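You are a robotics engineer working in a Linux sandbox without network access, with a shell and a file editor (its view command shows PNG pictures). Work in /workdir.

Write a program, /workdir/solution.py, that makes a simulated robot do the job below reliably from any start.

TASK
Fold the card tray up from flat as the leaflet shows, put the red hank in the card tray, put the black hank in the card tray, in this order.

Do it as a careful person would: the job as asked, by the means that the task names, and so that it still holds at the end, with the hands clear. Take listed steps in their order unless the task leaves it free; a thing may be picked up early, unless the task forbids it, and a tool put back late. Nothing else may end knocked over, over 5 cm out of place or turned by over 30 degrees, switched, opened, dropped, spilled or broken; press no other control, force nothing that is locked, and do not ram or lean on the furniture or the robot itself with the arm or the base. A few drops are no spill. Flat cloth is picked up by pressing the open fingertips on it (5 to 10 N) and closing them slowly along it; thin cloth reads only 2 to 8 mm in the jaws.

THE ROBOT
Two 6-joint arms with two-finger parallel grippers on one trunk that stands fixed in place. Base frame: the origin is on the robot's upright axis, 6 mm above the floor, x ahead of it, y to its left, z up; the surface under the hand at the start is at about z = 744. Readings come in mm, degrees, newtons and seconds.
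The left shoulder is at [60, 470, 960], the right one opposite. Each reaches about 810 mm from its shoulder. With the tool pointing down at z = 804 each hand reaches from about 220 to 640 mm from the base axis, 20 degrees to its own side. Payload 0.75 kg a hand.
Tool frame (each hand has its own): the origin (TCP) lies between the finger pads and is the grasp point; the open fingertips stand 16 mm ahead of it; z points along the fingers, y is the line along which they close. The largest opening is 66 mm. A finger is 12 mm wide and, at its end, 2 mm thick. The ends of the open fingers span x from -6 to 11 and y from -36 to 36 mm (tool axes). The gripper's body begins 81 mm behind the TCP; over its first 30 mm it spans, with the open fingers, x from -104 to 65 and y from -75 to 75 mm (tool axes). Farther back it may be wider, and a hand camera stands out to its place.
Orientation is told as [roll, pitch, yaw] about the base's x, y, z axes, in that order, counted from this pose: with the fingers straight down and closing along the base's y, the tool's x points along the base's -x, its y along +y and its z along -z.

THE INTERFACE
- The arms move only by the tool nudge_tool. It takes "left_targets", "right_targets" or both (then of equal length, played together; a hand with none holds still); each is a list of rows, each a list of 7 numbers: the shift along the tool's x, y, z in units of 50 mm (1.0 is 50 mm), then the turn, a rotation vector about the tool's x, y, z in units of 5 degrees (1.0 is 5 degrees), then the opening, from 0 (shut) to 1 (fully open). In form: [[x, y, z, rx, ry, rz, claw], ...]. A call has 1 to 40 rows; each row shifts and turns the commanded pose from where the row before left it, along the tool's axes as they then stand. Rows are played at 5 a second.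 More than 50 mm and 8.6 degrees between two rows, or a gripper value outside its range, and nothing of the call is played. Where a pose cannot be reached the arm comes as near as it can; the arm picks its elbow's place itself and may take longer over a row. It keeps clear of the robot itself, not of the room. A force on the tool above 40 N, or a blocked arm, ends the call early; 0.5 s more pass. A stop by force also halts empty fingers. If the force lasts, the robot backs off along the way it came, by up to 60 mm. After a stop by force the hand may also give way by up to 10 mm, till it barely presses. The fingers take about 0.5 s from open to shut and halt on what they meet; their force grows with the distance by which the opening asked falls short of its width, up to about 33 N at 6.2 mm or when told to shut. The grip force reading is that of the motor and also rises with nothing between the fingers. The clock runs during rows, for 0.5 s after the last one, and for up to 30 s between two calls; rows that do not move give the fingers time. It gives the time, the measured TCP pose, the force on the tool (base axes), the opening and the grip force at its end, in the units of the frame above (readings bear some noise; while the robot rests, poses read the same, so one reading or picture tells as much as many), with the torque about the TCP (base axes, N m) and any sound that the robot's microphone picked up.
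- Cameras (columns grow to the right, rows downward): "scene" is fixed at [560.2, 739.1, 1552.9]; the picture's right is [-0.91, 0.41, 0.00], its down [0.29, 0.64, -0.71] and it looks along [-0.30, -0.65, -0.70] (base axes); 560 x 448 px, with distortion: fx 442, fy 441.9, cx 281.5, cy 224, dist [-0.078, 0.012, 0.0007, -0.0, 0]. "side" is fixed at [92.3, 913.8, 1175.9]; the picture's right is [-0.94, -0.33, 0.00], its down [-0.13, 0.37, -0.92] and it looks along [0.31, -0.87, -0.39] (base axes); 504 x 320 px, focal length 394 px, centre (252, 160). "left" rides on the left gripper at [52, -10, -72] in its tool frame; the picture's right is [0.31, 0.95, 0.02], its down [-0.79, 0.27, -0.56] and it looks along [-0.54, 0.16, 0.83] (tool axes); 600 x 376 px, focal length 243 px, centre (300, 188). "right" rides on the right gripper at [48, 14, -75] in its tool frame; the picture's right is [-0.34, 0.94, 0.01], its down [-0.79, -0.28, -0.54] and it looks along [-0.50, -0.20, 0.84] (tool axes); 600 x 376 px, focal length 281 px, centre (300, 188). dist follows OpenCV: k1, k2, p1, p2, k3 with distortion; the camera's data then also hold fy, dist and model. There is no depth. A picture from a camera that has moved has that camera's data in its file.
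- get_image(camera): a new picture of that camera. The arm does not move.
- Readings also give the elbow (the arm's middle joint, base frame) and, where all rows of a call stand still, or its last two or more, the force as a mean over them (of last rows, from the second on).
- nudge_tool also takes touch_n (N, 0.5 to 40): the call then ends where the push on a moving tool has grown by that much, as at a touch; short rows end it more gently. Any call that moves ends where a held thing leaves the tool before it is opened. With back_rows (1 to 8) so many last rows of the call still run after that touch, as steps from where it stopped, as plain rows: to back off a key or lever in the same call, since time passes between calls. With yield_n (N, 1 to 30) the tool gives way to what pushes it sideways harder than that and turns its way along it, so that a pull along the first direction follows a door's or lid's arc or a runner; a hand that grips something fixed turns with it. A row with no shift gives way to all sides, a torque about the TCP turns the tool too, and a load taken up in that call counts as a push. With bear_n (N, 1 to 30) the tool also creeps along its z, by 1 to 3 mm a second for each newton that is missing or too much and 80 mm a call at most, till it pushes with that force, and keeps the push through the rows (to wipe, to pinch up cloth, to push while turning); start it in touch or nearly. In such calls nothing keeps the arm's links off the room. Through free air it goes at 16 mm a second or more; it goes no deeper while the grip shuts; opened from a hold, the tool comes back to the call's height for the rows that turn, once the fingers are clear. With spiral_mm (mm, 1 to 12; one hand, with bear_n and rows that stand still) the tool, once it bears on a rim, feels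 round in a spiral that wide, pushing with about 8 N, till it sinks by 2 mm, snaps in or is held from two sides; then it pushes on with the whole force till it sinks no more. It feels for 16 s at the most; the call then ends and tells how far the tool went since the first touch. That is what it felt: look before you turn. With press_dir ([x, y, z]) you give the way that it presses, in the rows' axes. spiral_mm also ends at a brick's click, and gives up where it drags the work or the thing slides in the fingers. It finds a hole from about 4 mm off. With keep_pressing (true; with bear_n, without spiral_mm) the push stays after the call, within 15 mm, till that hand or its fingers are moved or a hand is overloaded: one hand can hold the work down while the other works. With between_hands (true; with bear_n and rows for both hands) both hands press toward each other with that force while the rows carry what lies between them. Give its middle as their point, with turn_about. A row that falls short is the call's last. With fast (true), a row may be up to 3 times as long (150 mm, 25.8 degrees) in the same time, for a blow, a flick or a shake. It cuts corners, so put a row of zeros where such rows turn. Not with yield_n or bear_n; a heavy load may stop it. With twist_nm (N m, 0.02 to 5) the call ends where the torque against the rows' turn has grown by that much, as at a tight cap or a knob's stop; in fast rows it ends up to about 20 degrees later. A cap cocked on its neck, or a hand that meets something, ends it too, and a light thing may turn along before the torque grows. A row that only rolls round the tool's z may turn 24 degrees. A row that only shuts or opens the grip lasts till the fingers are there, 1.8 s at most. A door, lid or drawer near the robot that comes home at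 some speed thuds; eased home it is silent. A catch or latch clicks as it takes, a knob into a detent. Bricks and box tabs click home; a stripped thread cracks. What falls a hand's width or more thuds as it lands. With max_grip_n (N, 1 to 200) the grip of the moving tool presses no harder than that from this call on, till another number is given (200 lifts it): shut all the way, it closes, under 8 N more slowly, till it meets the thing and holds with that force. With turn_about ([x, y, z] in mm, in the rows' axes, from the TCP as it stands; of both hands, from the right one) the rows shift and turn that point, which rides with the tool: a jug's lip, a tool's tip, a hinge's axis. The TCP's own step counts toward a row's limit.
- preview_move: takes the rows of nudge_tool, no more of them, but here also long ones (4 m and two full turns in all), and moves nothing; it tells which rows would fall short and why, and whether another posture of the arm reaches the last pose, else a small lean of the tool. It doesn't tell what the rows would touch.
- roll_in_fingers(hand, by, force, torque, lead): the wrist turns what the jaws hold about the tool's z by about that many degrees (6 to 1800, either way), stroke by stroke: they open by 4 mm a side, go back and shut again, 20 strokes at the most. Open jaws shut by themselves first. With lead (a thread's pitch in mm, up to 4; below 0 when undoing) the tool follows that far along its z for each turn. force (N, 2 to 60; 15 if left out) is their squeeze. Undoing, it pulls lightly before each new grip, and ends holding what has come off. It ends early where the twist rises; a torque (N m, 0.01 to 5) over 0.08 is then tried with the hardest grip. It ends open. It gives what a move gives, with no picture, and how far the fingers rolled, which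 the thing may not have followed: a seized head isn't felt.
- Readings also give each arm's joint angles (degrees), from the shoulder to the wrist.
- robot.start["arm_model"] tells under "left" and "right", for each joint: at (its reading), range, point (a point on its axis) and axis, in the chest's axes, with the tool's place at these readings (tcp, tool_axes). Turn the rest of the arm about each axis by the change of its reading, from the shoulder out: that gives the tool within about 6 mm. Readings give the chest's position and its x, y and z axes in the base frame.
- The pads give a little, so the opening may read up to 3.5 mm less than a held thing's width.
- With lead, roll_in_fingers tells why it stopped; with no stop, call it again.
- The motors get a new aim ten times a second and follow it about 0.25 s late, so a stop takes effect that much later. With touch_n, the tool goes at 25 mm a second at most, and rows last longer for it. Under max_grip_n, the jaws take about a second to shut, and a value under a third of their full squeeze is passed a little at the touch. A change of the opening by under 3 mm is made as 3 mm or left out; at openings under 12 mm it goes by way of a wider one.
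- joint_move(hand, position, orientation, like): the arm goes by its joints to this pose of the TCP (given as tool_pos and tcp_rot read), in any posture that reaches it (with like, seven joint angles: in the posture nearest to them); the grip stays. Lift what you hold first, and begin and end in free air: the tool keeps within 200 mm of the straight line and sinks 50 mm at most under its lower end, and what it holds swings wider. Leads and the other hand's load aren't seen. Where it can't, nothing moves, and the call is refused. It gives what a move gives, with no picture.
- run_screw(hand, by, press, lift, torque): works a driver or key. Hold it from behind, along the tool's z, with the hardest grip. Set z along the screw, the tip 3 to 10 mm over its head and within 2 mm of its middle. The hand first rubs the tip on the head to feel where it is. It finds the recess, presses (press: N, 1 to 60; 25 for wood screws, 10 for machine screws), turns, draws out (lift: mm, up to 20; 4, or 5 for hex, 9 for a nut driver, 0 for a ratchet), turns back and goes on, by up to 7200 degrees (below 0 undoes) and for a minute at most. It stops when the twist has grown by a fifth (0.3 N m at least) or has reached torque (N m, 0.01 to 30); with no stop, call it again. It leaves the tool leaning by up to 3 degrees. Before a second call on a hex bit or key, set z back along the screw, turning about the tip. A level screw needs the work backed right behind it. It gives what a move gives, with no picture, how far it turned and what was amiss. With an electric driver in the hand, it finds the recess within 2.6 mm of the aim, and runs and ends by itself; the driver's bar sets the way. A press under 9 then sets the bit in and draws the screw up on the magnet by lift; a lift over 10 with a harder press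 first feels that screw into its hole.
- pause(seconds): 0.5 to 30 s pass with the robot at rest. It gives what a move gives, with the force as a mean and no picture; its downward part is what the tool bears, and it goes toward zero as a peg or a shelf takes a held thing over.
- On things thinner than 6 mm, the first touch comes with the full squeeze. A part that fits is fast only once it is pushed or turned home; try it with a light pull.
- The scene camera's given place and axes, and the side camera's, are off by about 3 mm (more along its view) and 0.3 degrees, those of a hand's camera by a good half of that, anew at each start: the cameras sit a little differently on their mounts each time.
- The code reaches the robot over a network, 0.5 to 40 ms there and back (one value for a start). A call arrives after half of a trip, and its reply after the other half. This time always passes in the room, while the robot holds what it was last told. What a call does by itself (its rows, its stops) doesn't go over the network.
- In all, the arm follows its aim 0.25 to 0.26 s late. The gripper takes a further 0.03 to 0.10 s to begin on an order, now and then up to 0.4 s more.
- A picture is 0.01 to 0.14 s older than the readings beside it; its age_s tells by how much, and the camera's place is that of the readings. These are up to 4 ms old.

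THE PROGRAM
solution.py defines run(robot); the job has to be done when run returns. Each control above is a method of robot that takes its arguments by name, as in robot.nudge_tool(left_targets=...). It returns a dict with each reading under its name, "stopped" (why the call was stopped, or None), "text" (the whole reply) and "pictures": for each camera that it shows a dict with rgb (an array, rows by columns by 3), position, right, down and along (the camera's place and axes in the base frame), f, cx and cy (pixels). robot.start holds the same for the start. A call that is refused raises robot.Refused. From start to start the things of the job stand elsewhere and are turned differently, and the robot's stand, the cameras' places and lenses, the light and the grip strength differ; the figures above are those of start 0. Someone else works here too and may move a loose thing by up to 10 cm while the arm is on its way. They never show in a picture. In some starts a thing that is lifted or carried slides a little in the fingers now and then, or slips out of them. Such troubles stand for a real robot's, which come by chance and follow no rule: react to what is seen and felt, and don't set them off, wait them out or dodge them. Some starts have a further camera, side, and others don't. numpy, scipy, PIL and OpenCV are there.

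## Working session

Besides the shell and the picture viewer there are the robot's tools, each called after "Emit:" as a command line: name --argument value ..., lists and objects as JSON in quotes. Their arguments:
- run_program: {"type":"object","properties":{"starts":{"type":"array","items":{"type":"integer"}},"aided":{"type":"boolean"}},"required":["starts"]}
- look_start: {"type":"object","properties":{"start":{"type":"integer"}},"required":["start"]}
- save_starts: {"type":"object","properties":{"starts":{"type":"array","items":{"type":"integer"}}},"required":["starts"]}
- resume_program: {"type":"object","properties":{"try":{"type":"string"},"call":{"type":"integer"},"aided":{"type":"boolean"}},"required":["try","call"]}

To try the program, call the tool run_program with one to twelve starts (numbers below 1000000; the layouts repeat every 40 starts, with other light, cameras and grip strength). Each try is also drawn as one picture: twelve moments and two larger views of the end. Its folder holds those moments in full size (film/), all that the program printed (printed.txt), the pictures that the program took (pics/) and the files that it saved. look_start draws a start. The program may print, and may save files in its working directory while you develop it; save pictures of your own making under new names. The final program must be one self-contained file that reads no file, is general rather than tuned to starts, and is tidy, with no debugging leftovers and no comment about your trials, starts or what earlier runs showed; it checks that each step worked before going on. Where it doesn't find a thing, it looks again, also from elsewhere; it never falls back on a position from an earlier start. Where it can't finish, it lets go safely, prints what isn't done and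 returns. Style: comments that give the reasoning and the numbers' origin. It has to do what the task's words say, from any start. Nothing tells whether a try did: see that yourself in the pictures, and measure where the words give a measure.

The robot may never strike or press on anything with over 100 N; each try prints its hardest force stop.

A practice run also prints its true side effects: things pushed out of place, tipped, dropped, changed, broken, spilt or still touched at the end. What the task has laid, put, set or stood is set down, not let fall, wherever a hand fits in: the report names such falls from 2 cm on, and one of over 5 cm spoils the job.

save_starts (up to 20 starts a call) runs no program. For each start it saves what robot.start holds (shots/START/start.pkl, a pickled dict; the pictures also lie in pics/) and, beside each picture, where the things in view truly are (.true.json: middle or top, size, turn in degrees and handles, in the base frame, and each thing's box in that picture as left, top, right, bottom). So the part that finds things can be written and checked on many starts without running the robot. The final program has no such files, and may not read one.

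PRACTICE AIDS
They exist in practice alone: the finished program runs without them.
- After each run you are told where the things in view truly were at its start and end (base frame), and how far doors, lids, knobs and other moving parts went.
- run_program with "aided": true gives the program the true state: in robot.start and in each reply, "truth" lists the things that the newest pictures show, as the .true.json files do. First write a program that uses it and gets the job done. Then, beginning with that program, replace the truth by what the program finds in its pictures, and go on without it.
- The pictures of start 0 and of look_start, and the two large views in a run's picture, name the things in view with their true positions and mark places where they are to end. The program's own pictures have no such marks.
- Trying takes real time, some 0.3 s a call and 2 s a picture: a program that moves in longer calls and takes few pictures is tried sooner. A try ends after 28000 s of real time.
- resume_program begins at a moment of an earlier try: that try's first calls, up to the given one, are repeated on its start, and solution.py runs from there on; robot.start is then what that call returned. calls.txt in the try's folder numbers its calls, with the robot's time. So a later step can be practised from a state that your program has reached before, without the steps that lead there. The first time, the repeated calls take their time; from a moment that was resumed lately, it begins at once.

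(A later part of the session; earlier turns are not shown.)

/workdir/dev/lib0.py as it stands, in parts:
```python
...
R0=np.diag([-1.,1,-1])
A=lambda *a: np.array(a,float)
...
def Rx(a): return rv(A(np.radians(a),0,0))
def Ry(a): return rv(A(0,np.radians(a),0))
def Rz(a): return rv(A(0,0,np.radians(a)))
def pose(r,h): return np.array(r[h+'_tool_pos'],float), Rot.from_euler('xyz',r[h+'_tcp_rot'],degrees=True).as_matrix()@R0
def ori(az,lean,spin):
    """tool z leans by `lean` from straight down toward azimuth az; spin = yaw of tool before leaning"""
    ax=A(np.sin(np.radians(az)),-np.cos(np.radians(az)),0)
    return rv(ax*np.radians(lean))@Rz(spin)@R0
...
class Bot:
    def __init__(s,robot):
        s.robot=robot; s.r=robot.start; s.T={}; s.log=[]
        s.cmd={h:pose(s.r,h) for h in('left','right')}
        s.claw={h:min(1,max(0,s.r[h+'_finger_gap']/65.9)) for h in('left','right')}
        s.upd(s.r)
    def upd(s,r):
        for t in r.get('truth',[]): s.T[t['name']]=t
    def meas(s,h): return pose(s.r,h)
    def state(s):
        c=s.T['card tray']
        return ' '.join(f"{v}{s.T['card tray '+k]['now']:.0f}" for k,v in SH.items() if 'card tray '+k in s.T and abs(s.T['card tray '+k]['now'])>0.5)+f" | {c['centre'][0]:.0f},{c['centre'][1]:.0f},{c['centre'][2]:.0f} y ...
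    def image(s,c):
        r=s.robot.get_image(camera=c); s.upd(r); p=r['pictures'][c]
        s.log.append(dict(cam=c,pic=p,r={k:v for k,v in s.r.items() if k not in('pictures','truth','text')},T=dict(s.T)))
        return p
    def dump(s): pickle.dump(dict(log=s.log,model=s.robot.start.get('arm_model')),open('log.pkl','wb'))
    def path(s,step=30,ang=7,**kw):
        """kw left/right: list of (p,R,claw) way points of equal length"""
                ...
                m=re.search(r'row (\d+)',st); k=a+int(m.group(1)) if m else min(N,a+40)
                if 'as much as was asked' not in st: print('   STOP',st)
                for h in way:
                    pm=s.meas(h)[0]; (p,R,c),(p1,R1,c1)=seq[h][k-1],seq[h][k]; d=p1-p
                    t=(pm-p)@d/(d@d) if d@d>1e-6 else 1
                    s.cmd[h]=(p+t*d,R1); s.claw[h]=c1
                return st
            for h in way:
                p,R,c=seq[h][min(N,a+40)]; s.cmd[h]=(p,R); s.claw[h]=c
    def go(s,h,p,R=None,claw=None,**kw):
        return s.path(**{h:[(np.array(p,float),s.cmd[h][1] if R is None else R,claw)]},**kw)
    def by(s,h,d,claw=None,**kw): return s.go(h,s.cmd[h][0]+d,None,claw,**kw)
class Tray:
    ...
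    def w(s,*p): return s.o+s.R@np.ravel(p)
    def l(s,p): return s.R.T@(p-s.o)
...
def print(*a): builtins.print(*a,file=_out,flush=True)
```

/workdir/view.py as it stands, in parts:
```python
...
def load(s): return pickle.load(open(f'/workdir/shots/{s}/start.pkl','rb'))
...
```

```bash
cd /workdir && cat runs/005_start0/out.txt | cut -c1-200; ls runs/005_start0/pics/*.png | tail -n +5 | head -2 | xargs python3 view.py 2 1000 627
```

```text
-8.0 56.43580423808985
touch cmd [-226.9    5.9] tip [  -2.4 -226.9    5.8] F [0.2 0.9 4.5] L [ 3.6 24.2] [-2.9  1.9  6.1]  | 456,-9,746 y-98 t0
in cmd [-222.9    5.9] tip [  -2.4 -226.6    6. ] F [-2.4 -3.6  4. ] L [ 3.6 24.2] [-3.1  2.2  6.3]  | 456,-9,746 y-98 t0
in cmd [-218.9    5.9] tip [  -5.1 -219.8    7.1] F [-1.  -1.   2.4] L [ 3.6 24.1] [-2.9  2.3  5.4]  | 456,-9,746 y-98 t0
in cmd [-214.9    5.9] tip [  -3.8 -216.5    8. ] F [-2.5 -2.4  1.3] L [ 3.6 24.1] [-2.5  0.9  4.8]  | 456,-9,746 y-98 t0
in cmd [-210.9    5.9] tip [  -3.3 -216.6    7.8] F [-6.6 -9.1  7.9] L [ 3.7 24.2] [-0.3  1.5  4.4]  | 456,-9,746 y-98 t0
in cmd [-206.9    5.9] tip [  -1.1 -214.6    7.7] F [-4.  -6.2  3.2] L [ 4.4 25.1] [-0.1  1.3  3.2]  | 457,-6,746 y-97 t0
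in cmd [-202.9    5.9] tip [   1.  -211.9    7.9] F [-3.3 -6.8  3.6] L [ 4.9 25.4] [0.4 1.2 2.2]  | 459,-4,746 y-97 t0
in cmd [-198.9    5.9] tip [   1.1 -204.9    8.8] F [-1.9 -5.   3.5] L [ 5.  25.5] [-0.4  0.8  1.2]  | 460,2,746 y-97 t0
in cmd [-194.9    5.9] tip [   1.4 -199.4    9.3] F [-2.2 -3.3  4.1] L [ 5.  25.5] [ 0.1 -0.4  0.8]  | 460,3,746 y-97 t0
in cmd [-190.9    5.9] tip [   1.2 -195.3    9.2] F [-2.1 -4.3  4.9] L [ 5.  25.5] [-0.7  0.5 -0.5]  | 460,4,746 y-97 t0
up cmd [-189.9    8.9] tip [   0.7 -194.3    9. ] F [ 0.1 -2.3  2. ] L [ 4.9 25.5] [-0.1  0.6  0.4]  | 460,4,746 y-97 t0
up cmd [-188.9   11.9] tip [  -1.6 -192.6    9. ] F [-0.9 -1.8 -0.2] L [ 4.9 25.5] [0.8 0.4 1.5]  | 460,4,746 y-97 t0
up cmd [-187.9   14.9] tip [  -4.3 -190.4    9. ] F [ 0.2 -0.8 -0.9] L [ 4.9 25.4] [-0.7  0.3 -0.4]  | 460,4,746 y-97 t0
up cmd [-186.9   17.9] tip [  -5.9 -190.5    9.1] F [ 0.3  0.1 -2.9] L [ 4.9 25.4] [0.3 0.1 0. ]  | 460,4,746 y-97 t0
up cmd [-185.9   20.9] tip [  -5.7 -189.9   12.3] F [ 0.4  0.9 -1.9] L [ 4.9 25.4] [-0.7  0.7 -0.2]  | 460,4,746 y-97 t0
up cmd [-184.9   23.9] tip [  -6.2 -189.3   14.8] F [ 0.4  1.  -3. ] L [ 4.9 25.4] [-0.1  1.   0.1]  | 460,4,746 y-97 t0
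up cmd [-183.9   26.9] tip [  -7.  -188.8   16.6] F [-1.3  0.  -2.6] L [ 4.9 25.4] [-0.2 -0.5  1.5]  | 460,4,746 y-97 t0
up cmd [-182.9   29.9] tip [  -6.4 -187.7   20. ] F [-0.3 -0.8 -1.7] L [ 4.9 25.4] [ 0.4 -0.4  0.5]  | 460,4,746 y-97 t0
up cmd [-181.9   32.9] tip [  -6.6 -186.9   22.9] F [ 0.1  0.3 -2.6] L [ 4.9 25.4] [0.1 1.  1. ]  | 460,4,746 y-97 t0
up cmd [-180.9   35.9] tip [  -5.5 -185.9   25.5] F [-0.5 -0.2 -2.2] L [ 4.9 25.4] [0.4 0.2 1.1]  | 460,4,746 y-97 t0
```

View /workdir/tmp/s.png

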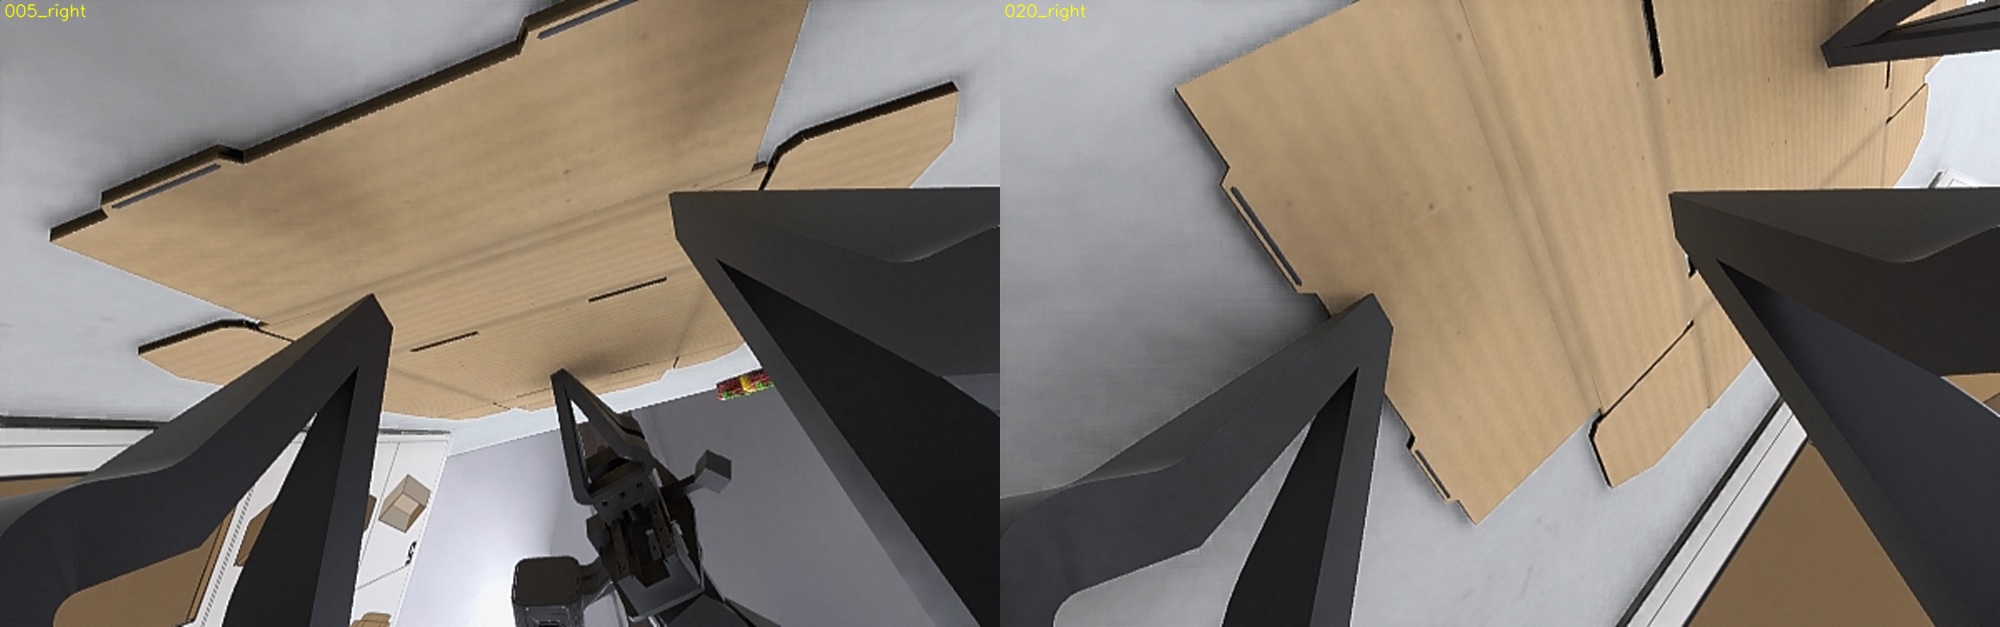

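```bash
cd /workdir && cat > dev/e1.py <<'E'
def run(robot):
    b=Bot(robot); t=Tray(b.T); print(t.yaw,t.H)
    RL=t.R@ori(-55,20,0); tipL=A(2.5,0,16)
    RR=t.R@ori(90,42,0); tipR=A(2.5,-34,16)
    ye=-(t.L/2+2*t.H+6.5-2)
    b.path(left=[(t.w(0,60,30)-RL@tipL,RL,0)],right=[(t.w(0,ye-8,30)-RR@tipR,RR,1)])
    def show(tag):
        p,R=b.meas('right'); print(tag,'cmd',t.l(b.cmd['right'][0]+b.cmd['right'][1]@tipR)[1:],'tip',t.l(p+R@tipR),'F',t.R.T@b.r['right_wrist_force'],'L',t.l(b.meas('left')[0]),t.R.T@b.r['left_wrist_force'],b.state())
    b.by('left',A(0,0,-60),step=3,touch_n=5); show('Ltouch')
    b.path(left=[(*b.cmd['left'],0)]*10,bear_n=20,keep_pressing=True,press_dir=list(RL.T@A(0,0,-1))); show('Lbear')
    b.by('right',A(0,0,-50),step=3,touch_n=5); show('touch')
    b.by('right',A(0,0,-3)); show('press')
    for i in range(9):
        b.by('right',t.R@A(0,4,0)); show('in')
    b.image('right')
    for i in range(12):
        b.by('right',t.R@A(0,0.5,3)); show('up')
    b.image('right'); b.image('side')
    if b.T['card tray right outer wall']['now']<2: return
    for i in range(14):
        b.by('right',t.R@A(0,10,1)); show('fwd')
        if i%4==1: b.image('side')
    for i in range(8):
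        b.by('right',t.R@A(0,-15,0)); show('back')
    b.image('side')
    for i in range(3):
        b.r=robot.pause(seconds=5); b.upd(b.r); show('wait')
E
cat dev/lib0.py dev/e1.py > solution.py
```

```text
(no output)
```

Emit:
run_program --starts '[0]' --aided true

```text
start 0: the program ran to its end; ended at 27 s after 29 calls; force stops 0; side effects: lead tray is still touched; picture: runs/006_start0/film.png
truly, at the start (base frame, mm): card tray middle [456.0, -8.0, 746.0], turned -98.0 degrees; red hank middle [319.0, 414.0, 756.0], turned -129.0 degrees; card tray inside top [460.0, -9.0, 747.0], turned -98.0 degrees; black hank middle [429.0, -391.0, 756.0], turned -161.0 degrees; card tray left front ear middle [376.0, 134.0, 746.0], turned to 0.0 degrees (shut 90.0, open 0.0); card tray left inner wall middle [482.0, 181.0, 746.0], turned to 0.0 degrees (shut 90.0, open 0.0); card tray left wall top middle [478.0, 151.0, 746.0], turned to 0.0 degrees (shut 90.0, open 0.0); card tray left outer wall middle [473.0, 120.0, 746.0], turned to 0.0 degrees (shut 90.0, open 0.0); card tray front wall middle [357.0, 5.0, 746.0], turned to 0.0 degrees (shut 90.0, open 0.0); card tray right front ear middle [340.0, -124.0, 746.0], turned to 0.0 degrees (shut 90.0, open 0.0); card tray left back ear middle [571.0, 108.0, 746.0], turned to 0.0 degrees (shut 90.0, open 0.0); card tray right outer wall middle [438.0, -137.0, 746.0], turned to 0.0 degrees (shut 90.0, open 0.0); card tray right wall top middle [434.0, -168.0, 746.0], turned to 0.0 degrees (shut 90.0, open 0.0); card tray right inner wall middle [430.0, -198.0, 746.0], turned to 0.0 degrees (shut 90.0, open 0.0); card tray back wall middle [555.0, -22.0, 746.0], turned to 0.0 degrees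 (shut 90.0, open 0.0); card tray right back ear middle [536.0, -151.0, 746.0], turned to 0.0 degrees (shut 90.0, open 0.0)
truly, at the end (base frame, mm): card tray middle [460.0, -6.0, 746.0], turned -97.0 degrees; red hank middle [319.0, 414.0, 756.0], turned -129.0 degrees; card tray inside top [464.0, -6.0, 747.0], turned -97.0 degrees; black hank middle [429.0, -391.0, 756.0], turned -161.0 degrees; card tray right wall top middle [440.0, -165.0, 746.0], turned to -0.1 degrees (shut 90.0, open 0.0); card tray right inner wall middle [437.0, -196.0, 746.0], turned to -0.0 degrees (shut 90.0, open 0.0); card tray left outer wall middle [475.0, 123.0, 746.0], turned to 0.0 degrees (shut 90.0, open 0.0); card tray right outer wall middle [444.0, -134.0, 746.0], turned to 0.1 degrees (shut 90.0, open 0.0); card tray left wall top middle [479.0, 154.0, 746.0], turned to -0.0 degrees (shut 90.0, open 0.0); card tray right front ear middle [346.0, -123.0, 746.0], turned to 0.0 degrees (shut 90.0, open 0.0); card tray left back ear middle [573.0, 112.0, 746.0], turned to 0.0 degrees (shut 90.0, open 0.0); card tray back wall middle [559.0, -18.0, 746.0], turned to 0.0 degrees (shut 90.0, open 0.0); card tray left front ear middle [378.0, 136.0, 746.0], turned to 0.0 degrees (shut 90.0, open 0.0); card tray left inner wall middle [483.0, 185.0, 746.0], turned to -0.0 degrees (shut 90.0, open 0.0); card tray front wall middle [361.0, 7.0, 746.0], turned to 0.0 degrees (shut 90.0, open 0.0); card tray right back ear middle [542.0, -147.0, 746.0], turned to 0.0 degrees (shut 90.0, open 0.0)
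truly, parts that move: card tray left front ear turns from 90 (shut) to 0 (open) degrees: 0 at the start, 0 to 0 on the way, 0 at the end; card tray left inner wall turns from 90 (shut) to 0 (open) degrees: 0 at the start, 0 to 0 on the way, -0 at the end; card tray left wall top turns from 90 (shut) to 0 (open) degrees: 0 at the start, 0 to 0 on the way, -0 at the end; card tray left outer wall turns from 90 (shut) to 0 (open) degrees: 0 at the start, 0 to 0 on the way, 0 at the end; card tray front wall turns from 90 (shut) to 0 (open) degrees: 0 at the start, 0 to 0 on the way, 0 at the end; card tray right front ear turns from 90 (shut) to 0 (open) degrees: 0 at the start, 0 to 0 on the way, 0 at the end; card tray left back ear turns from 90 (shut) to 0 (open) degrees: 0 at the start, 0 to 0 on the way, 0 at the end; card tray right outer wall turns from 90 (shut) to 0 (open) degrees: 0 at the start, 0 to 1.2 on the way, 0.1 at the end
```

```bash
cd /workdir && cat $(ls -d runs/* | tail -1)/out.txt | cut -c1-250
```

```text
-8.0 56.43580423808985
Ltouch cmd [-226.9   30. ] tip [  -1.9 -224.2   33.1] F [-1.4 -0.3  0.7] L [ 0.1 65.1 18.6] [-0.6 -0.3  1.5]  | 456,-8,746 y-98 t0
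Lbear cmd [-226.9   30. ] tip [  -1.9 -224.2   33.1] F [-1.1  0.4  0. ] L [ 3.3 62.6 17.8] [-12.8  10.6  20.6]  | 456,-8,746 y-98 t0
touch cmd [-226.9    6. ] tip [  -3.6 -223.8    5.9] F [-2.3 -1.8  5.8] L [ 3.5 62.5 17.8] [-12.5   9.8  21.8]  | 456,-9,746 y-98 t0
press cmd [-226.9    3. ] tip [  -3.6 -223.8    6. ] F [-6.7 -3.7  8.3] L [ 3.5 62.5 17.8] [-10.3   9.5  18.8]  | 456,-9,746 y-98 t0
in cmd [-222.9    3. ] tip [  -3.1 -223.3    6.1] F [-6.4 -6.2  8.2] L [ 3.6 62.5 17.7] [-13.5   8.6  20.6]  | 456,-9,746 y-98 t0
in cmd [-218.9    3. ] tip [  -0.7 -221.7    6.2] F [-5.1 -6.2  6.2] L [ 3.6 62.5 17.7] [-14.6  10.1  21.5]  | 456,-9,746 y-98 t0
in cmd [-214.9    3. ] tip [   1.  -220.     6.2] F [-6.1 -9.7 13.2] L [ 3.7 62.4 17.7] [-10.1   8.7  18. ]  | 456,-9,746 y-98 t0
in cmd [-210.9    3. ] tip [   3.  -217.3    6.1] F [-3.9 -8.7  7.9] L [ 3.7 62.4 17.7] [-12.4   8.8  21.2]  | 456,-9,746 y-98 t0
in cmd [-206.9    3. ] tip [   7.  -217.3    6.1] F [ -3.7 -10.2   7.1] L [ 3.7 62.4 17.8] [-10.    9.7  21.5]  | 456,-9,746 y-98 t0
in cmd [-202.9    3. ] tip [   7.9 -217.1    6. ] F [ -8.4 -15.3  12.2] L [ 3.8 62.5 17.7] [-10.    8.2  18.2]  | 456,-9,746 y-98 t0
in cmd [-198.9    3. ] tip [   8.8 -216.7    6. ] F [-10.5 -18.   14.9] L [ 4.1 62.5 17.7] [-10.2   9.6  19.9]  | 457,-8,746 y-98 t0
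in cmd [-194.9    3. ] tip [  11.3 -215.4    6. ] F [ -9.7 -19.4  15. ] L [ 4.9 63.1 17.7] [-9.7  8.3 18.9]  | 458,-7,746 y-97 t0
in cmd [-190.9    3. ] tip [  14.2 -214.1    5.8] F [ -9.9 -20.7  15.4] L [ 5.9 63.9 17.7] [-8.5  9.1 18.8]  | 459,-6,746 y-97 t0
up cmd [-190.4    6. ] tip [  14.  -214.     5.8] F [ -9.3 -21.1  13.5] L [ 5.9 64.1 17.7] [-9.2  8.2 19.9]  | 460,-6,746 y-97 t0
up cmd [-189.9    9. ] tip [  13.9 -214.     5.7] F [ -4.6 -16.5  10.9] L [ 5.9 63.9 17.7] [-10.9   8.3  21.8]  | 460,-6,746 y-97 t0
up cmd [-189.4   12. ] tip [  13.9 -214.     5.7] F [ -3.6 -16.8   7.8] L [ 6.  64.  17.7] [-11.5   9.4  22.7]  | 460,-6,746 y-97 t0
up cmd [-188.9   15. ] tip [  13.5 -214.     5.6] F [ -1.5 -14.4   3.5] L [ 5.9 63.9 17.8] [-12.4  10.2  21.2]  | 460,-6,746 y-97 t0
up cmd [-188.4   18. ] tip [  13.2 -213.9    5.7] F [ -0.2 -13.1  -0.5] L [ 5.9 63.9 17.8] [-12.6  10.6  20.6]  | 460,-6,746 y-97 t0
up cmd [-187.9   21. ] tip [  13.5 -213.8    6.6] F [  2.3 -11.3  -2.6] L [ 5.9 63.9 17.9] [-11.   11.   20.3]  | 460,-6,746 y-97 t0
up cmd [-187.4   24. ] tip [  13.1 -214.     9. ] F [  0.7 -12.1  -3.3] L [ 5.8 64.  17.9] [-10.6   9.9  18.5] Ro1 | 460,-6,746 y-97 t0
up cmd [-186.9   27. ] tip [  13.  -214.    11.1] F [  0.4 -13.2  -2. ] L [ 5.8 64.  17.8] [-11.1  10.3  19.3] Ro1 Rt2 Ri2 | 460,-6,746 y-97 t0
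up cmd [-186.4   30. ] tip [  13.3 -213.3   14.8] F [  0.2 -14.2  -1.5] L [ 5.9 64.1 17.8] [-11.2   9.5  18.9] Rt4 Ri5 | 460,-5,746 y-97 t0
up cmd [-185.9   33. ] tip [  13.2 -212.6   18.7] F [ -0.2 -12.9  -1.9] L [ 5.9 64.1 17.8] [-11.2  10.1  18.9] Rt6 Ri7 | 460,-5,746 y-97 t0
up cmd [-185.4   36. ] tip [  13.  -211.7   22.6] F [  0.2 -11.3  -1.3] L [ 5.9 64.1 17.8] [-11.3   9.5  20.4] Rt8 Ri9 | 460,-5,746 y-97 t0
up cmd [-184.9   39. ] tip [  -5.9 -185.1   29.1] F [-0.1  0.4 -2.1] L [ 6.  63.9 17.9] [-10.7  10.7  19.6]  | 460,-6,746 y-97 t0
```

```bash
cd /workdir && python3 - <<'E'
s=open('dev/lib0.py').read()
s=s.replace("""                p,R,c=seq[h][min(N,a+40)]; s.cmd[h]=(p,R); s.claw[h]=c
""","""                p,R,c=seq[h][min(N,a+40)]; s.cmd[h]=(p,R); s.claw[h]=c
            s.calls.append(dict(cmd=dict(s.cmd),moved=list(way),kw=kw,r={k:v for k,v in s.r.items() if k not in('pictures','truth','text')}))
""").replace("s.log=[]","s.log=[]; s.calls=[]").replace("dict(log=s.log,","dict(log=s.log,calls=s.calls,")
open('dev/lib0.py','w').write(s)
E
cat > dev/e2.py <<'E'
def run(robot):
    b=Bot(robot)
    try: go(b,robot)
    finally: b.dump()
def go(b,robot):
    t=Tray(b.T); print(t.yaw,t.H)
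    RL=t.R@ori(-55,25,0); tipL=A(2.5,0,16)
    RR=t.R@ori(0,35,-90); tipR=A(2.5,-34,16)
    xe=-(t.W/2+t.H); y=-70
    b.path(left=[(t.w(10,70,30)-RL@tipL,RL,0)],right=[(t.w(xe-12,y,30)-RR@tipR,RR,1)])
    def show(tag):
        p,R=b.meas('right'); print(tag,'cmd',t.l(b.cmd['right'][0]+b.cmd['right'][1]@tipR),'tip',t.l(p+R@tipR),'F',t.R.T@b.r['right_wrist_force'],b.state())
    b.by('left',A(0,0,-60),step=3,touch_n=5)
    b.path(left=[(*b.cmd['left'],0)]*10,bear_n=25,keep_pressing=True,press_dir=list(RL.T@A(0,0,-1))); show('Lbear')
    b.by('right',A(0,0,-50),step=3,touch_n=5); show('touch')
    b.by('right',A(0,0,-3)); b.image('right')
    for i in range(5):
        b.by('right',t.R@A(5,0,0)); show('in')
    b.image('right')
    z0=t.l(b.cmd['right'][0]+RR@tipR)[2]+3
    for a in range(8,150,8):
        c,s=np.cos(np.radians(a)),np.sin(np.radians(a))
        b.go('right',t.w(-t.W/2-(t.H-14)*c,y,z0+(t.H-5)*s)-RR@tipR,step=4); show(a)
        if a%32==0: b.image('right')
    for i in range(8):
        b.by('right',t.R@A(-12,0,0)); show('back')
    b.image('side')
    for i in range(2):
        b.r=robot.pause(seconds=10); b.upd(b.r); show('wait')
E
sed -i 's/y=-70/y=-30/' dev/e2.py; cat dev/lib0.py dev/e2.py > solution.py
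```

```text
(no output)
```

Emit:
run_program --starts '[0]' --aided true

```text
start 0: the program ran to its end; ended at 60 s after 45 calls; force stops 0; side effects: lead tray is still touched; picture: runs/007_start0/film.png
truly, at the start (base frame, mm): card tray middle [456.0, -8.0, 746.0], turned -98.0 degrees; red hank middle [319.0, 414.0, 756.0], turned -129.0 degrees; card tray inside top [460.0, -9.0, 747.0], turned -98.0 degrees; black hank middle [429.0, -391.0, 756.0], turned -161.0 degrees; card tray left front ear middle [376.0, 134.0, 746.0], turned to 0.0 degrees (shut 90.0, open 0.0); card tray left inner wall middle [482.0, 181.0, 746.0], turned to 0.0 degrees (shut 90.0, open 0.0); card tray left wall top middle [478.0, 151.0, 746.0], turned to 0.0 degrees (shut 90.0, open 0.0); card tray left outer wall middle [473.0, 120.0, 746.0], turned to 0.0 degrees (shut 90.0, open 0.0); card tray front wall middle [357.0, 5.0, 746.0], turned to 0.0 degrees (shut 90.0, open 0.0); card tray right front ear middle [340.0, -124.0, 746.0], turned to 0.0 degrees (shut 90.0, open 0.0); card tray left back ear middle [571.0, 108.0, 746.0], turned to 0.0 degrees (shut 90.0, open 0.0); card tray right outer wall middle [438.0, -137.0, 746.0], turned to 0.0 degrees (shut 90.0, open 0.0); card tray right wall top middle [434.0, -168.0, 746.0], turned to 0.0 degrees (shut 90.0, open 0.0); card tray right inner wall middle [430.0, -198.0, 746.0], turned to 0.0 degrees (shut 90.0, open 0.0); card tray back wall middle [555.0, -22.0, 746.0], turned to 0.0 degrees (shut 90.0, open 0.0); card tray right back ear middle [536.0, -151.0, 746.0], turned to 0.0 degrees (shut 90.0, open 0.0)
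truly, at the end (base frame, mm): card tray middle [458.0, -10.0, 746.0], turned -98.0 degrees; red hank middle [319.0, 414.0, 756.0], turned -129.0 degrees; card tray inside top [462.0, -11.0, 747.0], turned -98.0 degrees; black hank middle [429.0, -391.0, 756.0], turned -161.0 degrees; card tray left outer wall middle [475.0, 118.0, 746.0], turned to 0.0 degrees (shut 90.0, open 0.0); card tray left wall top middle [480.0, 149.0, 746.0], turned to -0.0 degrees (shut 90.0, open 0.0); card tray left back ear middle [573.0, 106.0, 746.0], turned to 0.0 degrees (shut 90.0, open 0.0); card tray left inner wall middle [484.0, 180.0, 746.0], turned to -0.0 degrees (shut 90.0, open 0.0); card tray front wall middle [359.0, 4.0, 746.0], turned to 0.0 degrees (shut 90.0, open 0.0); card tray left front ear middle [378.0, 133.0, 746.0], turned to 0.0 degrees (shut 90.0, open 0.0); card tray back wall middle [556.0, -24.0, 746.0], turned to 0.0 degrees (shut 90.0, open 0.0); card tray right front ear middle [342.0, -126.0, 746.0], turned to -0.0 degrees (shut 90.0, open 0.0); card tray right outer wall middle [440.0, -138.0, 746.0], turned to -0.0 degrees (shut 90.0, open 0.0); card tray right wall top middle [435.0, -169.0, 746.0], turned to -0.0 degrees (shut 90.0, open 0.0); card tray right inner wall middle [431.0, -200.0, 746.0], turned to 0.0 degrees (shut 90.0, open 0.0); card tray right back ear middle [537.0, -153.0, 746.0], turned to -0.0 degrees (shut 90.0, open 0.0)
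truly, parts that move: card tray left front ear turns from 90 (shut) to 0 (open) degrees: 0 at the start, 0 to 0 on the way, 0 at the end; card tray left inner wall turns from 90 (shut) to 0 (open) degrees: 0 at the start, 0 to 0 on the way, -0 at the end; card tray left wall top turns from 90 (shut) to 0 (open) degrees: 0 at the start, 0 to 0 on the way, -0 at the end; card tray left outer wall turns from 90 (shut) to 0 (open) degrees: 0 at the start, 0 to 0 on the way, 0 at the end; card tray front wall turns from 90 (shut) to 0 (open) degrees: 0 at the start, 0 to 0 on the way, 0 at the end; card tray right front ear turns from 90 (shut) to 0 (open) degrees: 0 at the start, 0 to 0 on the way, -0 at the end; card tray left back ear turns from 90 (shut) to 0 (open) degrees: 0 at the start, 0 to 0 on the way, 0 at the end; card tray right outer wall turns from 90 (shut) to 0 (open) degrees: 0 at the start, 0 to 0 on the way, -0 at the end
```

```bash
cd /workdir && cat $(ls -d runs/* | tail -1)/out.txt | cut -c1-250
```

```text
-8.0 56.43580423808985
   >> ['right hand out of reach, approached as far as the arm can: row 14 (row 14: joint 6 at its end (1 is at the shoulder); short by 18.0 mm and 7.0 degrees)']
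Lbear cmd [-140.4  -30.    30. ] tip [-146.3  -49.5   69.3] F [ 0.6 -0.8  1. ]  | 456,-8,746 y-98 t0
   >> ['right hand out of reach, approached as far as the arm can: row 8 (row 8: joint 6 at its end (1 is at the shoulder); short by 5.0 mm and 1.0 degrees)']
touch cmd [-140.4  -30.   -20. ] tip [-147.1  -46.7   57.4] F [0.4 2.1 1.2]  | 456,-8,746 y-98 t0
in cmd [-135.4  -30.   -23. ] tip [-142.7  -49.4   50.2] F [-0.9 -2.7  0.3]  | 456,-9,746 y-98 t0
in cmd [-130.4  -30.   -23. ] tip [-137.7  -51.5   48.5] F [-1.3 -4.6  0.9]  | 456,-9,746 y-98 t0
in cmd [-125.4  -30.   -23. ] tip [-132.3  -49.1   49.1] F [-1.1 -3.5  0.6]  | 456,-9,746 y-98 t0
in cmd [-120.4  -30.   -23. ] tip [-128.   -48.1   48.2] F [ 0.4 -4.2  2.1]  | 456,-9,746 y-98 t0
in cmd [-115.4  -30.   -23. ] tip [-123.2  -47.1   48. ] F [-0.5 -4.1  0.8]  | 456,-9,746 y-98 t0
8 cmd [-114.   -30.   -12.8] tip [-122.2  -44.8   52.2] F [-0.8 -2.8 -0.8]  | 456,-9,746 y-98 t0
16 cmd [-112.8  -30.    -5.8] tip [-120.6  -46.2   54.3] F [ 0.6 -1.3 -1.7]  | 456,-9,746 y-98 t0
24 cmd [-110.8  -30.     0.9] tip [-118.4  -46.4   56.9] F [-0.1 -0.5 -2.1]  | 456,-9,746 y-98 t0
32 cmd [-108.   -30.     7.3] tip [-115.7  -44.9   62. ] F [ 0.2 -0.4 -2.6]  | 456,-9,746 y-98 t0
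40 cmd [-104.5  -30.    13.1] tip [-111.8  -43.5   67. ] F [ 0.6 -0.7 -3.4]  | 456,-9,746 y-98 t0
48 cmd [-100.4  -30.    18.2] tip [-107.6  -41.5   72.3] F [ 0.6 -0.5 -2.7]  | 456,-9,746 y-98 t0
56 cmd [-95.7 -30.   22.6] tip [-102.3  -39.4   77.6] F [-0.8 -0.  -1.3]  | 456,-9,746 y-98 t0
64 cmd [-90.6 -30.   26.2] tip [-97.6 -37.9  82.7] F [-1.4 -2.  -1.7]  | 456,-9,746 y-98 t0
72 cmd [-85.1 -30.   28.9] tip [-91.8 -35.1  88.8] F [-0.7 -1.6 -0.8]  | 456,-9,746 y-98 t0
80 cmd [-79.4 -30.   30.7] tip [-85.8 -33.9  93. ] F [-1.2 -3.4 -0.7]  | 456,-9,746 y-98 t0
88 cmd [-73.5 -30.   31.4] tip [-80.  -31.8  97. ] F [-1.5 -6.3 -0.1]  | 456,-9,746 y-98 t0
96 cmd [-67.6 -30.   31.2] tip [-74.3 -30.2  96.3] F [-1.1 -4.8 -0.4]  | 457,-9,746 y-98 t0
104 cmd [-61.7 -30.   29.9] tip [-68.  -29.1  94.9] F [-1.7 -4.7 -0.1]  | 457,-9,746 y-98 t0
112 cmd [-56.1 -30.   27.7] tip [-62.7 -28.3  91.6] F [-1.8 -4.5  0.3]  | 457,-9,746 y-98 t0
120 cmd [-50.8 -30.   24.5] tip [-58.2 -27.5  88.4] F [-2.  -5.9  1. ]  | 457,-9,746 y-98 t0
128 cmd [-45.9 -30.   20.5] tip [-53.3 -26.8  83.1] F [-1.9 -4.2  1.1]  | 457,-9,746 y-98 t0
136 cmd [-41.5 -30.   15.7] tip [-49.8 -25.9  78.1] F [-2.  -3.8 -0.1]  | 457,-9,746 y-98 t0
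144 cmd [-37.7 -30.   10.2] tip [-46.8 -25.6  73.1] F [-1.8 -4.6 -0.6]  | 457,-9,746 y-98 t0
back cmd [-49.7 -30.   10.2] tip [-55.9 -27.2  66.3] F [ 1.9  4.5 -0.9]  | 457,-9,746 y-98 t0
back cmd [-61.7 -30.   10.2] tip [-68.5 -30.7  63.2] F [ 1.8  5.5 -1.4]  | 457,-9,746 y-98 t0
back cmd [-73.7 -30.   10.2] tip [-79.6 -34.4  65.7] F [ 1.6  6.  -1.4]  | 457,-9,746 y-98 t0
back cmd [-85.7 -30.   10.2] tip [-90.8 -36.3  65.8] F [ 1.3  6.  -2.5]  | 457,-9,746 y-98 t0
back cmd [-97.7 -30.   10.2] tip [-102.2  -38.7   68.2] F [ 1.8  6.5 -1.5]  | 457,-9,746 y-98 t0
back cmd [-109.7  -30.    10.2] tip [-113.6  -41.1   70.1] F [ 1.9  5.5 -0.9]  | 457,-9,746 y-98 t0
back cmd [-121.7  -30.    10.2] tip [-124.3  -43.8   70.8] F [ 1.5  5.6 -1.1]  | 457,-9,746 y-98 t0
back cmd [-133.7  -30.    10.2] tip [-136.8  -45.1   72.2] F [ 0.7  6.2 -1.8]  | 457,-9,746 y-98 t0
wait cmd [-133.7  -30.    10.2] tip [-136.8  -46.    72.1] F [ 1.4  5.  -1.5]  | 457,-10,746 y-98 t0
wait cmd [-133.7  -30.    10.2] tip [-136.8  -46.    72.1] F [ 2.2  5.6 -1.6]  | 458,-10,746 y-98 t0
```

```bash
cd /workdir && cat > dev/kin0.py <<'E'
SIDE={'left':1,'right':-1}
UP=np.hypot(59.55,300); UPA=np.degrees(np.arctan2(59.55,300)); FORE=300.; HAND=199.74
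MT=np.array([[0,0,1.],[0,1,0],[-1,0,0]])
LO=A(-175,-104,2,-175,-105,-175); HI=A(175,70,178,175,126,175)
def joints(r,h): return np.delete(np.array(r[h+'_joint angles'],float),2)
def fk(h,q,full=False):
    m=-SIDE[h]; s=A(60,470*SIDE[h],960)
    R1=Rz(m*q[0]); R2=R1@Ry(q[1]); e=s+R2@A(59.55,0,300); R3=R2@Ry(q[2]-90); w=e+R3[:,0]*FORE
    R4=R3@Rx(m*q[3]); R5=R4@Ry(q[4]); R6=R5@Rx(m*q[5]); p=w+R6[:,0]*HAND
    if not full: return p,R6@MT
    ax=[m*R1[:,2],R1[:,1],R1[:,1],m*R3[:,0],R4[:,1],m*R5[:,0]]; pt=[s,s,e,w,w,w]
    J=np.array([np.r_[np.cross(a,p-c),a] for a,c in zip(ax,pt)]).T
    return p,R6@MT,J,e,w
def ik(h,p,R,flip=1):
    m=-SIDE[h]; d=p-R[:,2]*HAND-A(60,470*SIDE[h],960); r=np.hypot(d[0],d[1]); D=np.hypot(r,d[2])
    if D>UP+FORE-1: return None
    yaw=np.degrees(np.arctan2(d[1],d[0])); el=np.degrees(np.arctan2(d[2],r))
    a=np.degrees(np.arccos((UP**2+D**2-FORE**2)/(2*UP*D))); bb=np.degrees(np.arccos((FORE**2+D**2-UP**2)/(2*FORE*D)))
    q2=90-el-a-UPA; pitch=bb-el
    M=(Rz(yaw)@Ry(pitch)).T@R@MT.T
    q5=flip*np.degrees(np.arccos(np.clip(M[0,0],-1,1)))
    q4=np.degrees(np.arctan2(flip*M[1,0],-flip*M[2,0])); q6=np.degrees(np.arctan2(flip*M[0,1],flip*M[0,2]))
    return A(m*yaw,q2,pitch-q2+90,m*q4,q5,m*q6)
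def jway(b,h,p,R,claw=None,n=12):
    q0=ik(h,*b.cmd[h]); q1=ik(h,p,R)
    return [(*fk(h,q0+(q1-q0)*k/n),claw) for k in range(1,n+1)]
E
cat > dev/head.py <<'E'
import os,sys
sys.path.insert(0,'/workdir')
exec(open('/workdir/dev/lib0.py').read().split('import builtins')[0]); exec(open('/workdir/dev/kin0.py').read())
from view import *
E
cat > tmp/a.py <<'E'
exec(open('/workdir/dev/head.py').read())
L=pickle.load(open('runs/007_start0/log.pkl','rb'))
for c in L['calls'][:3]:
    for h in SIDE:
        q=joints(c['r'],h); p,R=fk(h,q); pm,Rm=pose(c['r'],h); print(h,q,p-pm,np.degrees(Rot.from_matrix(R.T@Rm).as_rotvec()),ik(h,pm,Rm,np.sign(q[4])))
for az,lean,spin in[(0,35,-90),(0,25,-90),(20,35,-90),(90,42,0),(0,35,90)]:
    print(az,lean,spin,ik('right',A(320,-30,770),Rz(-8)@ori(az,lean,spin)))
E
python3 tmp/a.py
cat > dev/e3.py <<'E'
def run(robot):
    b=Bot(robot)
    try: go(b,robot)
    finally: b.dump()
def go(b,robot):
    # left camera looks level at the right gripper
    RL=ori(-80,57,-80)
    pl=A(330,30,880)
    b.path(left=jway(b,'left',pl,RL,1),right=jway(b,'right',A(380,-130,860),R0,1))
    for sp,cl in[(0,1),(45,1),(90,1),(90,0),(135,0),(180,0),(0,0),(-90,0),(-90,1)]:
        b.path(right=jway(b,'right',A(380,-130,860),ori(0,0,sp),cl)+[(A(380,-130,860),ori(0,0,sp),cl)]*3); b.image('left')
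E
cat dev/lib0.py dev/kin0.py dev/e3.py > solution.py; python3 -c "
exec(open('/workdir/dev/head.py').read())
print(ik('left',A(330,30,880),ori(-80,57,-80)), ori(-80,57,-80)@A(-.54,.16,.83),A(330,30,880)+ori(-80,57,-80)@A(52,-10,-72))"
```

```text
left [41.5 40.2 82.4 13.6 36.9 24.4] [-0.4 -0.4  0. ] [-0.  -0.1 -0.1] [41.5 40.2 82.5 13.5 36.7 24.5]
right [ 69.4  33.3  89.3 -36.8  52.9 174.9] [-0.3 -0.4 -0.3] [0.  0.  0.1] [ 69.4  33.3  89.2 -36.7  53.  174.9]
left [41.3 45.8 81.8 17.  30.3 20.7] [-0. -0.  0.] [-0.1 -0.1  0. ] [41.3 45.8 81.8 16.8 30.2 20.9]
right [ 69.4  33.3  89.3 -36.8  52.9 174.9] [-0.4 -0.3 -0.3] [0.  0.  0.1] [ 69.4  33.3  89.2 -36.7  52.9 174.9]
left [41.3 45.8 81.8 17.  30.3 20.7] [-0.1 -0.   0. ] [ 0.  -0.1  0. ] [41.3 45.8 81.9 17.  30.2 20.6]
right [ 69.3  34.7  89.3 -37.1  51.  175.4] [ 0.2  0.1 -0.2] [-0. -0. -0.] [ 69.3  34.7  89.3 -37.2  51.1 175.5]
0 35 -90 [  72.2   44.7   86.5  -45.7   52.2 -159.8]
0 25 -90 [  68.7   43.4   84.9  -32.3   50.4 -172.7]
20 35 -90 [  70.4   39.6   97.4  -55.3   36.5 -147.6]
90 42 0 [ 51.9  36.  110.3 101.5  20.  -35.5]
0 35 90 [ 72.2  44.7  86.5 -45.7  52.2  20.2]
[  48.8   22.2  116.7  112.9   28.2 -133.9] [ 0.3 -0.9  0. ] [304.7 115.6 875.6]
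```

Emit:
run_program --starts '[0]' --aided true

```text
start 0: the program ran to its end; ended at 45 s after 19 calls; force stops 0; side effects: none; picture: runs/008_start0/film.png
truly, at the start (base frame, mm): card tray middle [456.0, -8.0, 746.0], turned -98.0 degrees; red hank middle [319.0, 414.0, 756.0], turned -129.0 degrees; card tray inside top [460.0, -9.0, 747.0], turned -98.0 degrees; black hank middle [429.0, -391.0, 756.0], turned -161.0 degrees; card tray left front ear middle [376.0, 134.0, 746.0], turned to 0.0 degrees (shut 90.0, open 0.0); card tray left inner wall middle [482.0, 181.0, 746.0], turned to 0.0 degrees (shut 90.0, open 0.0); card tray left wall top middle [478.0, 151.0, 746.0], turned to 0.0 degrees (shut 90.0, open 0.0); card tray left outer wall middle [473.0, 120.0, 746.0], turned to 0.0 degrees (shut 90.0, open 0.0); card tray front wall middle [357.0, 5.0, 746.0], turned to 0.0 degrees (shut 90.0, open 0.0); card tray right front ear middle [340.0, -124.0, 746.0], turned to 0.0 degrees (shut 90.0, open 0.0); card tray left back ear middle [571.0, 108.0, 746.0], turned to 0.0 degrees (shut 90.0, open 0.0); card tray right outer wall middle [438.0, -137.0, 746.0], turned to 0.0 degrees (shut 90.0, open 0.0); card tray right wall top middle [434.0, -168.0, 746.0], turned to 0.0 degrees (shut 90.0, open 0.0); card tray right inner wall middle [430.0, -198.0, 746.0], turned to 0.0 degrees (shut 90.0, open 0.0); card tray back wall middle [555.0, -22.0, 746.0], turned to 0.0 degrees (shut 90.0, open 0.0); card tray right back ear middle [536.0, -151.0, 746.0], turned to 0.0 degrees (shut 90.0, open 0.0)
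truly, at the end (base frame, mm): card tray middle [456.0, -8.0, 746.0], turned -98.0 degrees; red hank middle [319.0, 414.0, 756.0], turned -129.0 degrees; card tray inside top [460.0, -9.0, 747.0], turned -98.0 degrees; black hank middle [429.0, -391.0, 756.0], turned -161.0 degrees; card tray right front ear middle [340.0, -124.0, 746.0], turned to 0.0 degrees (shut 90.0, open 0.0); card tray right outer wall middle [438.0, -137.0, 746.0], turned to 0.0 degrees (shut 90.0, open 0.0); card tray right wall top middle [434.0, -168.0, 746.0], turned to 0.0 degrees (shut 90.0, open 0.0); card tray right inner wall middle [430.0, -198.0, 746.0], turned to 0.0 degrees (shut 90.0, open 0.0); card tray front wall middle [357.0, 5.0, 746.0], turned to 0.0 degrees (shut 90.0, open 0.0); card tray left front ear middle [376.0, 134.0, 746.0], turned to 0.0 degrees (shut 90.0, open 0.0); card tray right back ear middle [536.0, -151.0, 746.0], turned to 0.0 degrees (shut 90.0, open 0.0); card tray left outer wall middle [473.0, 120.0, 746.0], turned to 0.0 degrees (shut 90.0, open 0.0); card tray left wall top middle [478.0, 151.0, 746.0], turned to 0.0 degrees (shut 90.0, open 0.0); card tray back wall middle [555.0, -22.0, 746.0], turned to 0.0 degrees (shut 90.0, open 0.0); card tray left inner wall middle [482.0, 181.0, 746.0], turned to 0.0 degrees (shut 90.0, open 0.0); card tray left back ear middle [571.0, 108.0, 746.0], turned to 0.0 degrees (shut 90.0, open 0.0)
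truly, parts that move: card tray left front ear turns from 90 (shut) to 0 (open) degrees: 0 at the start, 0 to 0 on the way, 0 at the end; card tray left inner wall turns from 90 (shut) to 0 (open) degrees: 0 at the start, 0 to 0 on the way, 0 at the end; card tray left wall top turns from 90 (shut) to 0 (open) degrees: 0 at the start, 0 to 0 on the way, 0 at the end; card tray left outer wall turns from 90 (shut) to 0 (open) degrees: 0 at the start, 0 to 0 on the way, 0 at the end; card tray front wall turns from 90 (shut) to 0 (open) degrees: 0 at the start, 0 to 0 on the way, 0 at the end; card tray right front ear turns from 90 (shut) to 0 (open) degrees: 0 at the start, 0 to 0 on the way, 0 at the end; card tray left back ear turns from 90 (shut) to 0 (open) degrees: 0 at the start, 0 to 0 on the way, 0 at the end; card tray right outer wall turns from 90 (shut) to 0 (open) degrees: 0 at the start, 0 to 0 on the way, 0 at the end
```

```bash
cd /workdir && D=$(ls -d runs/* | tail -1); cat $D/out.txt | cut -c1-250;  ls $D/pics/*.png | tail -n +5 | xargs python3 view.py 3 660 414
```

```text
(no output)
```

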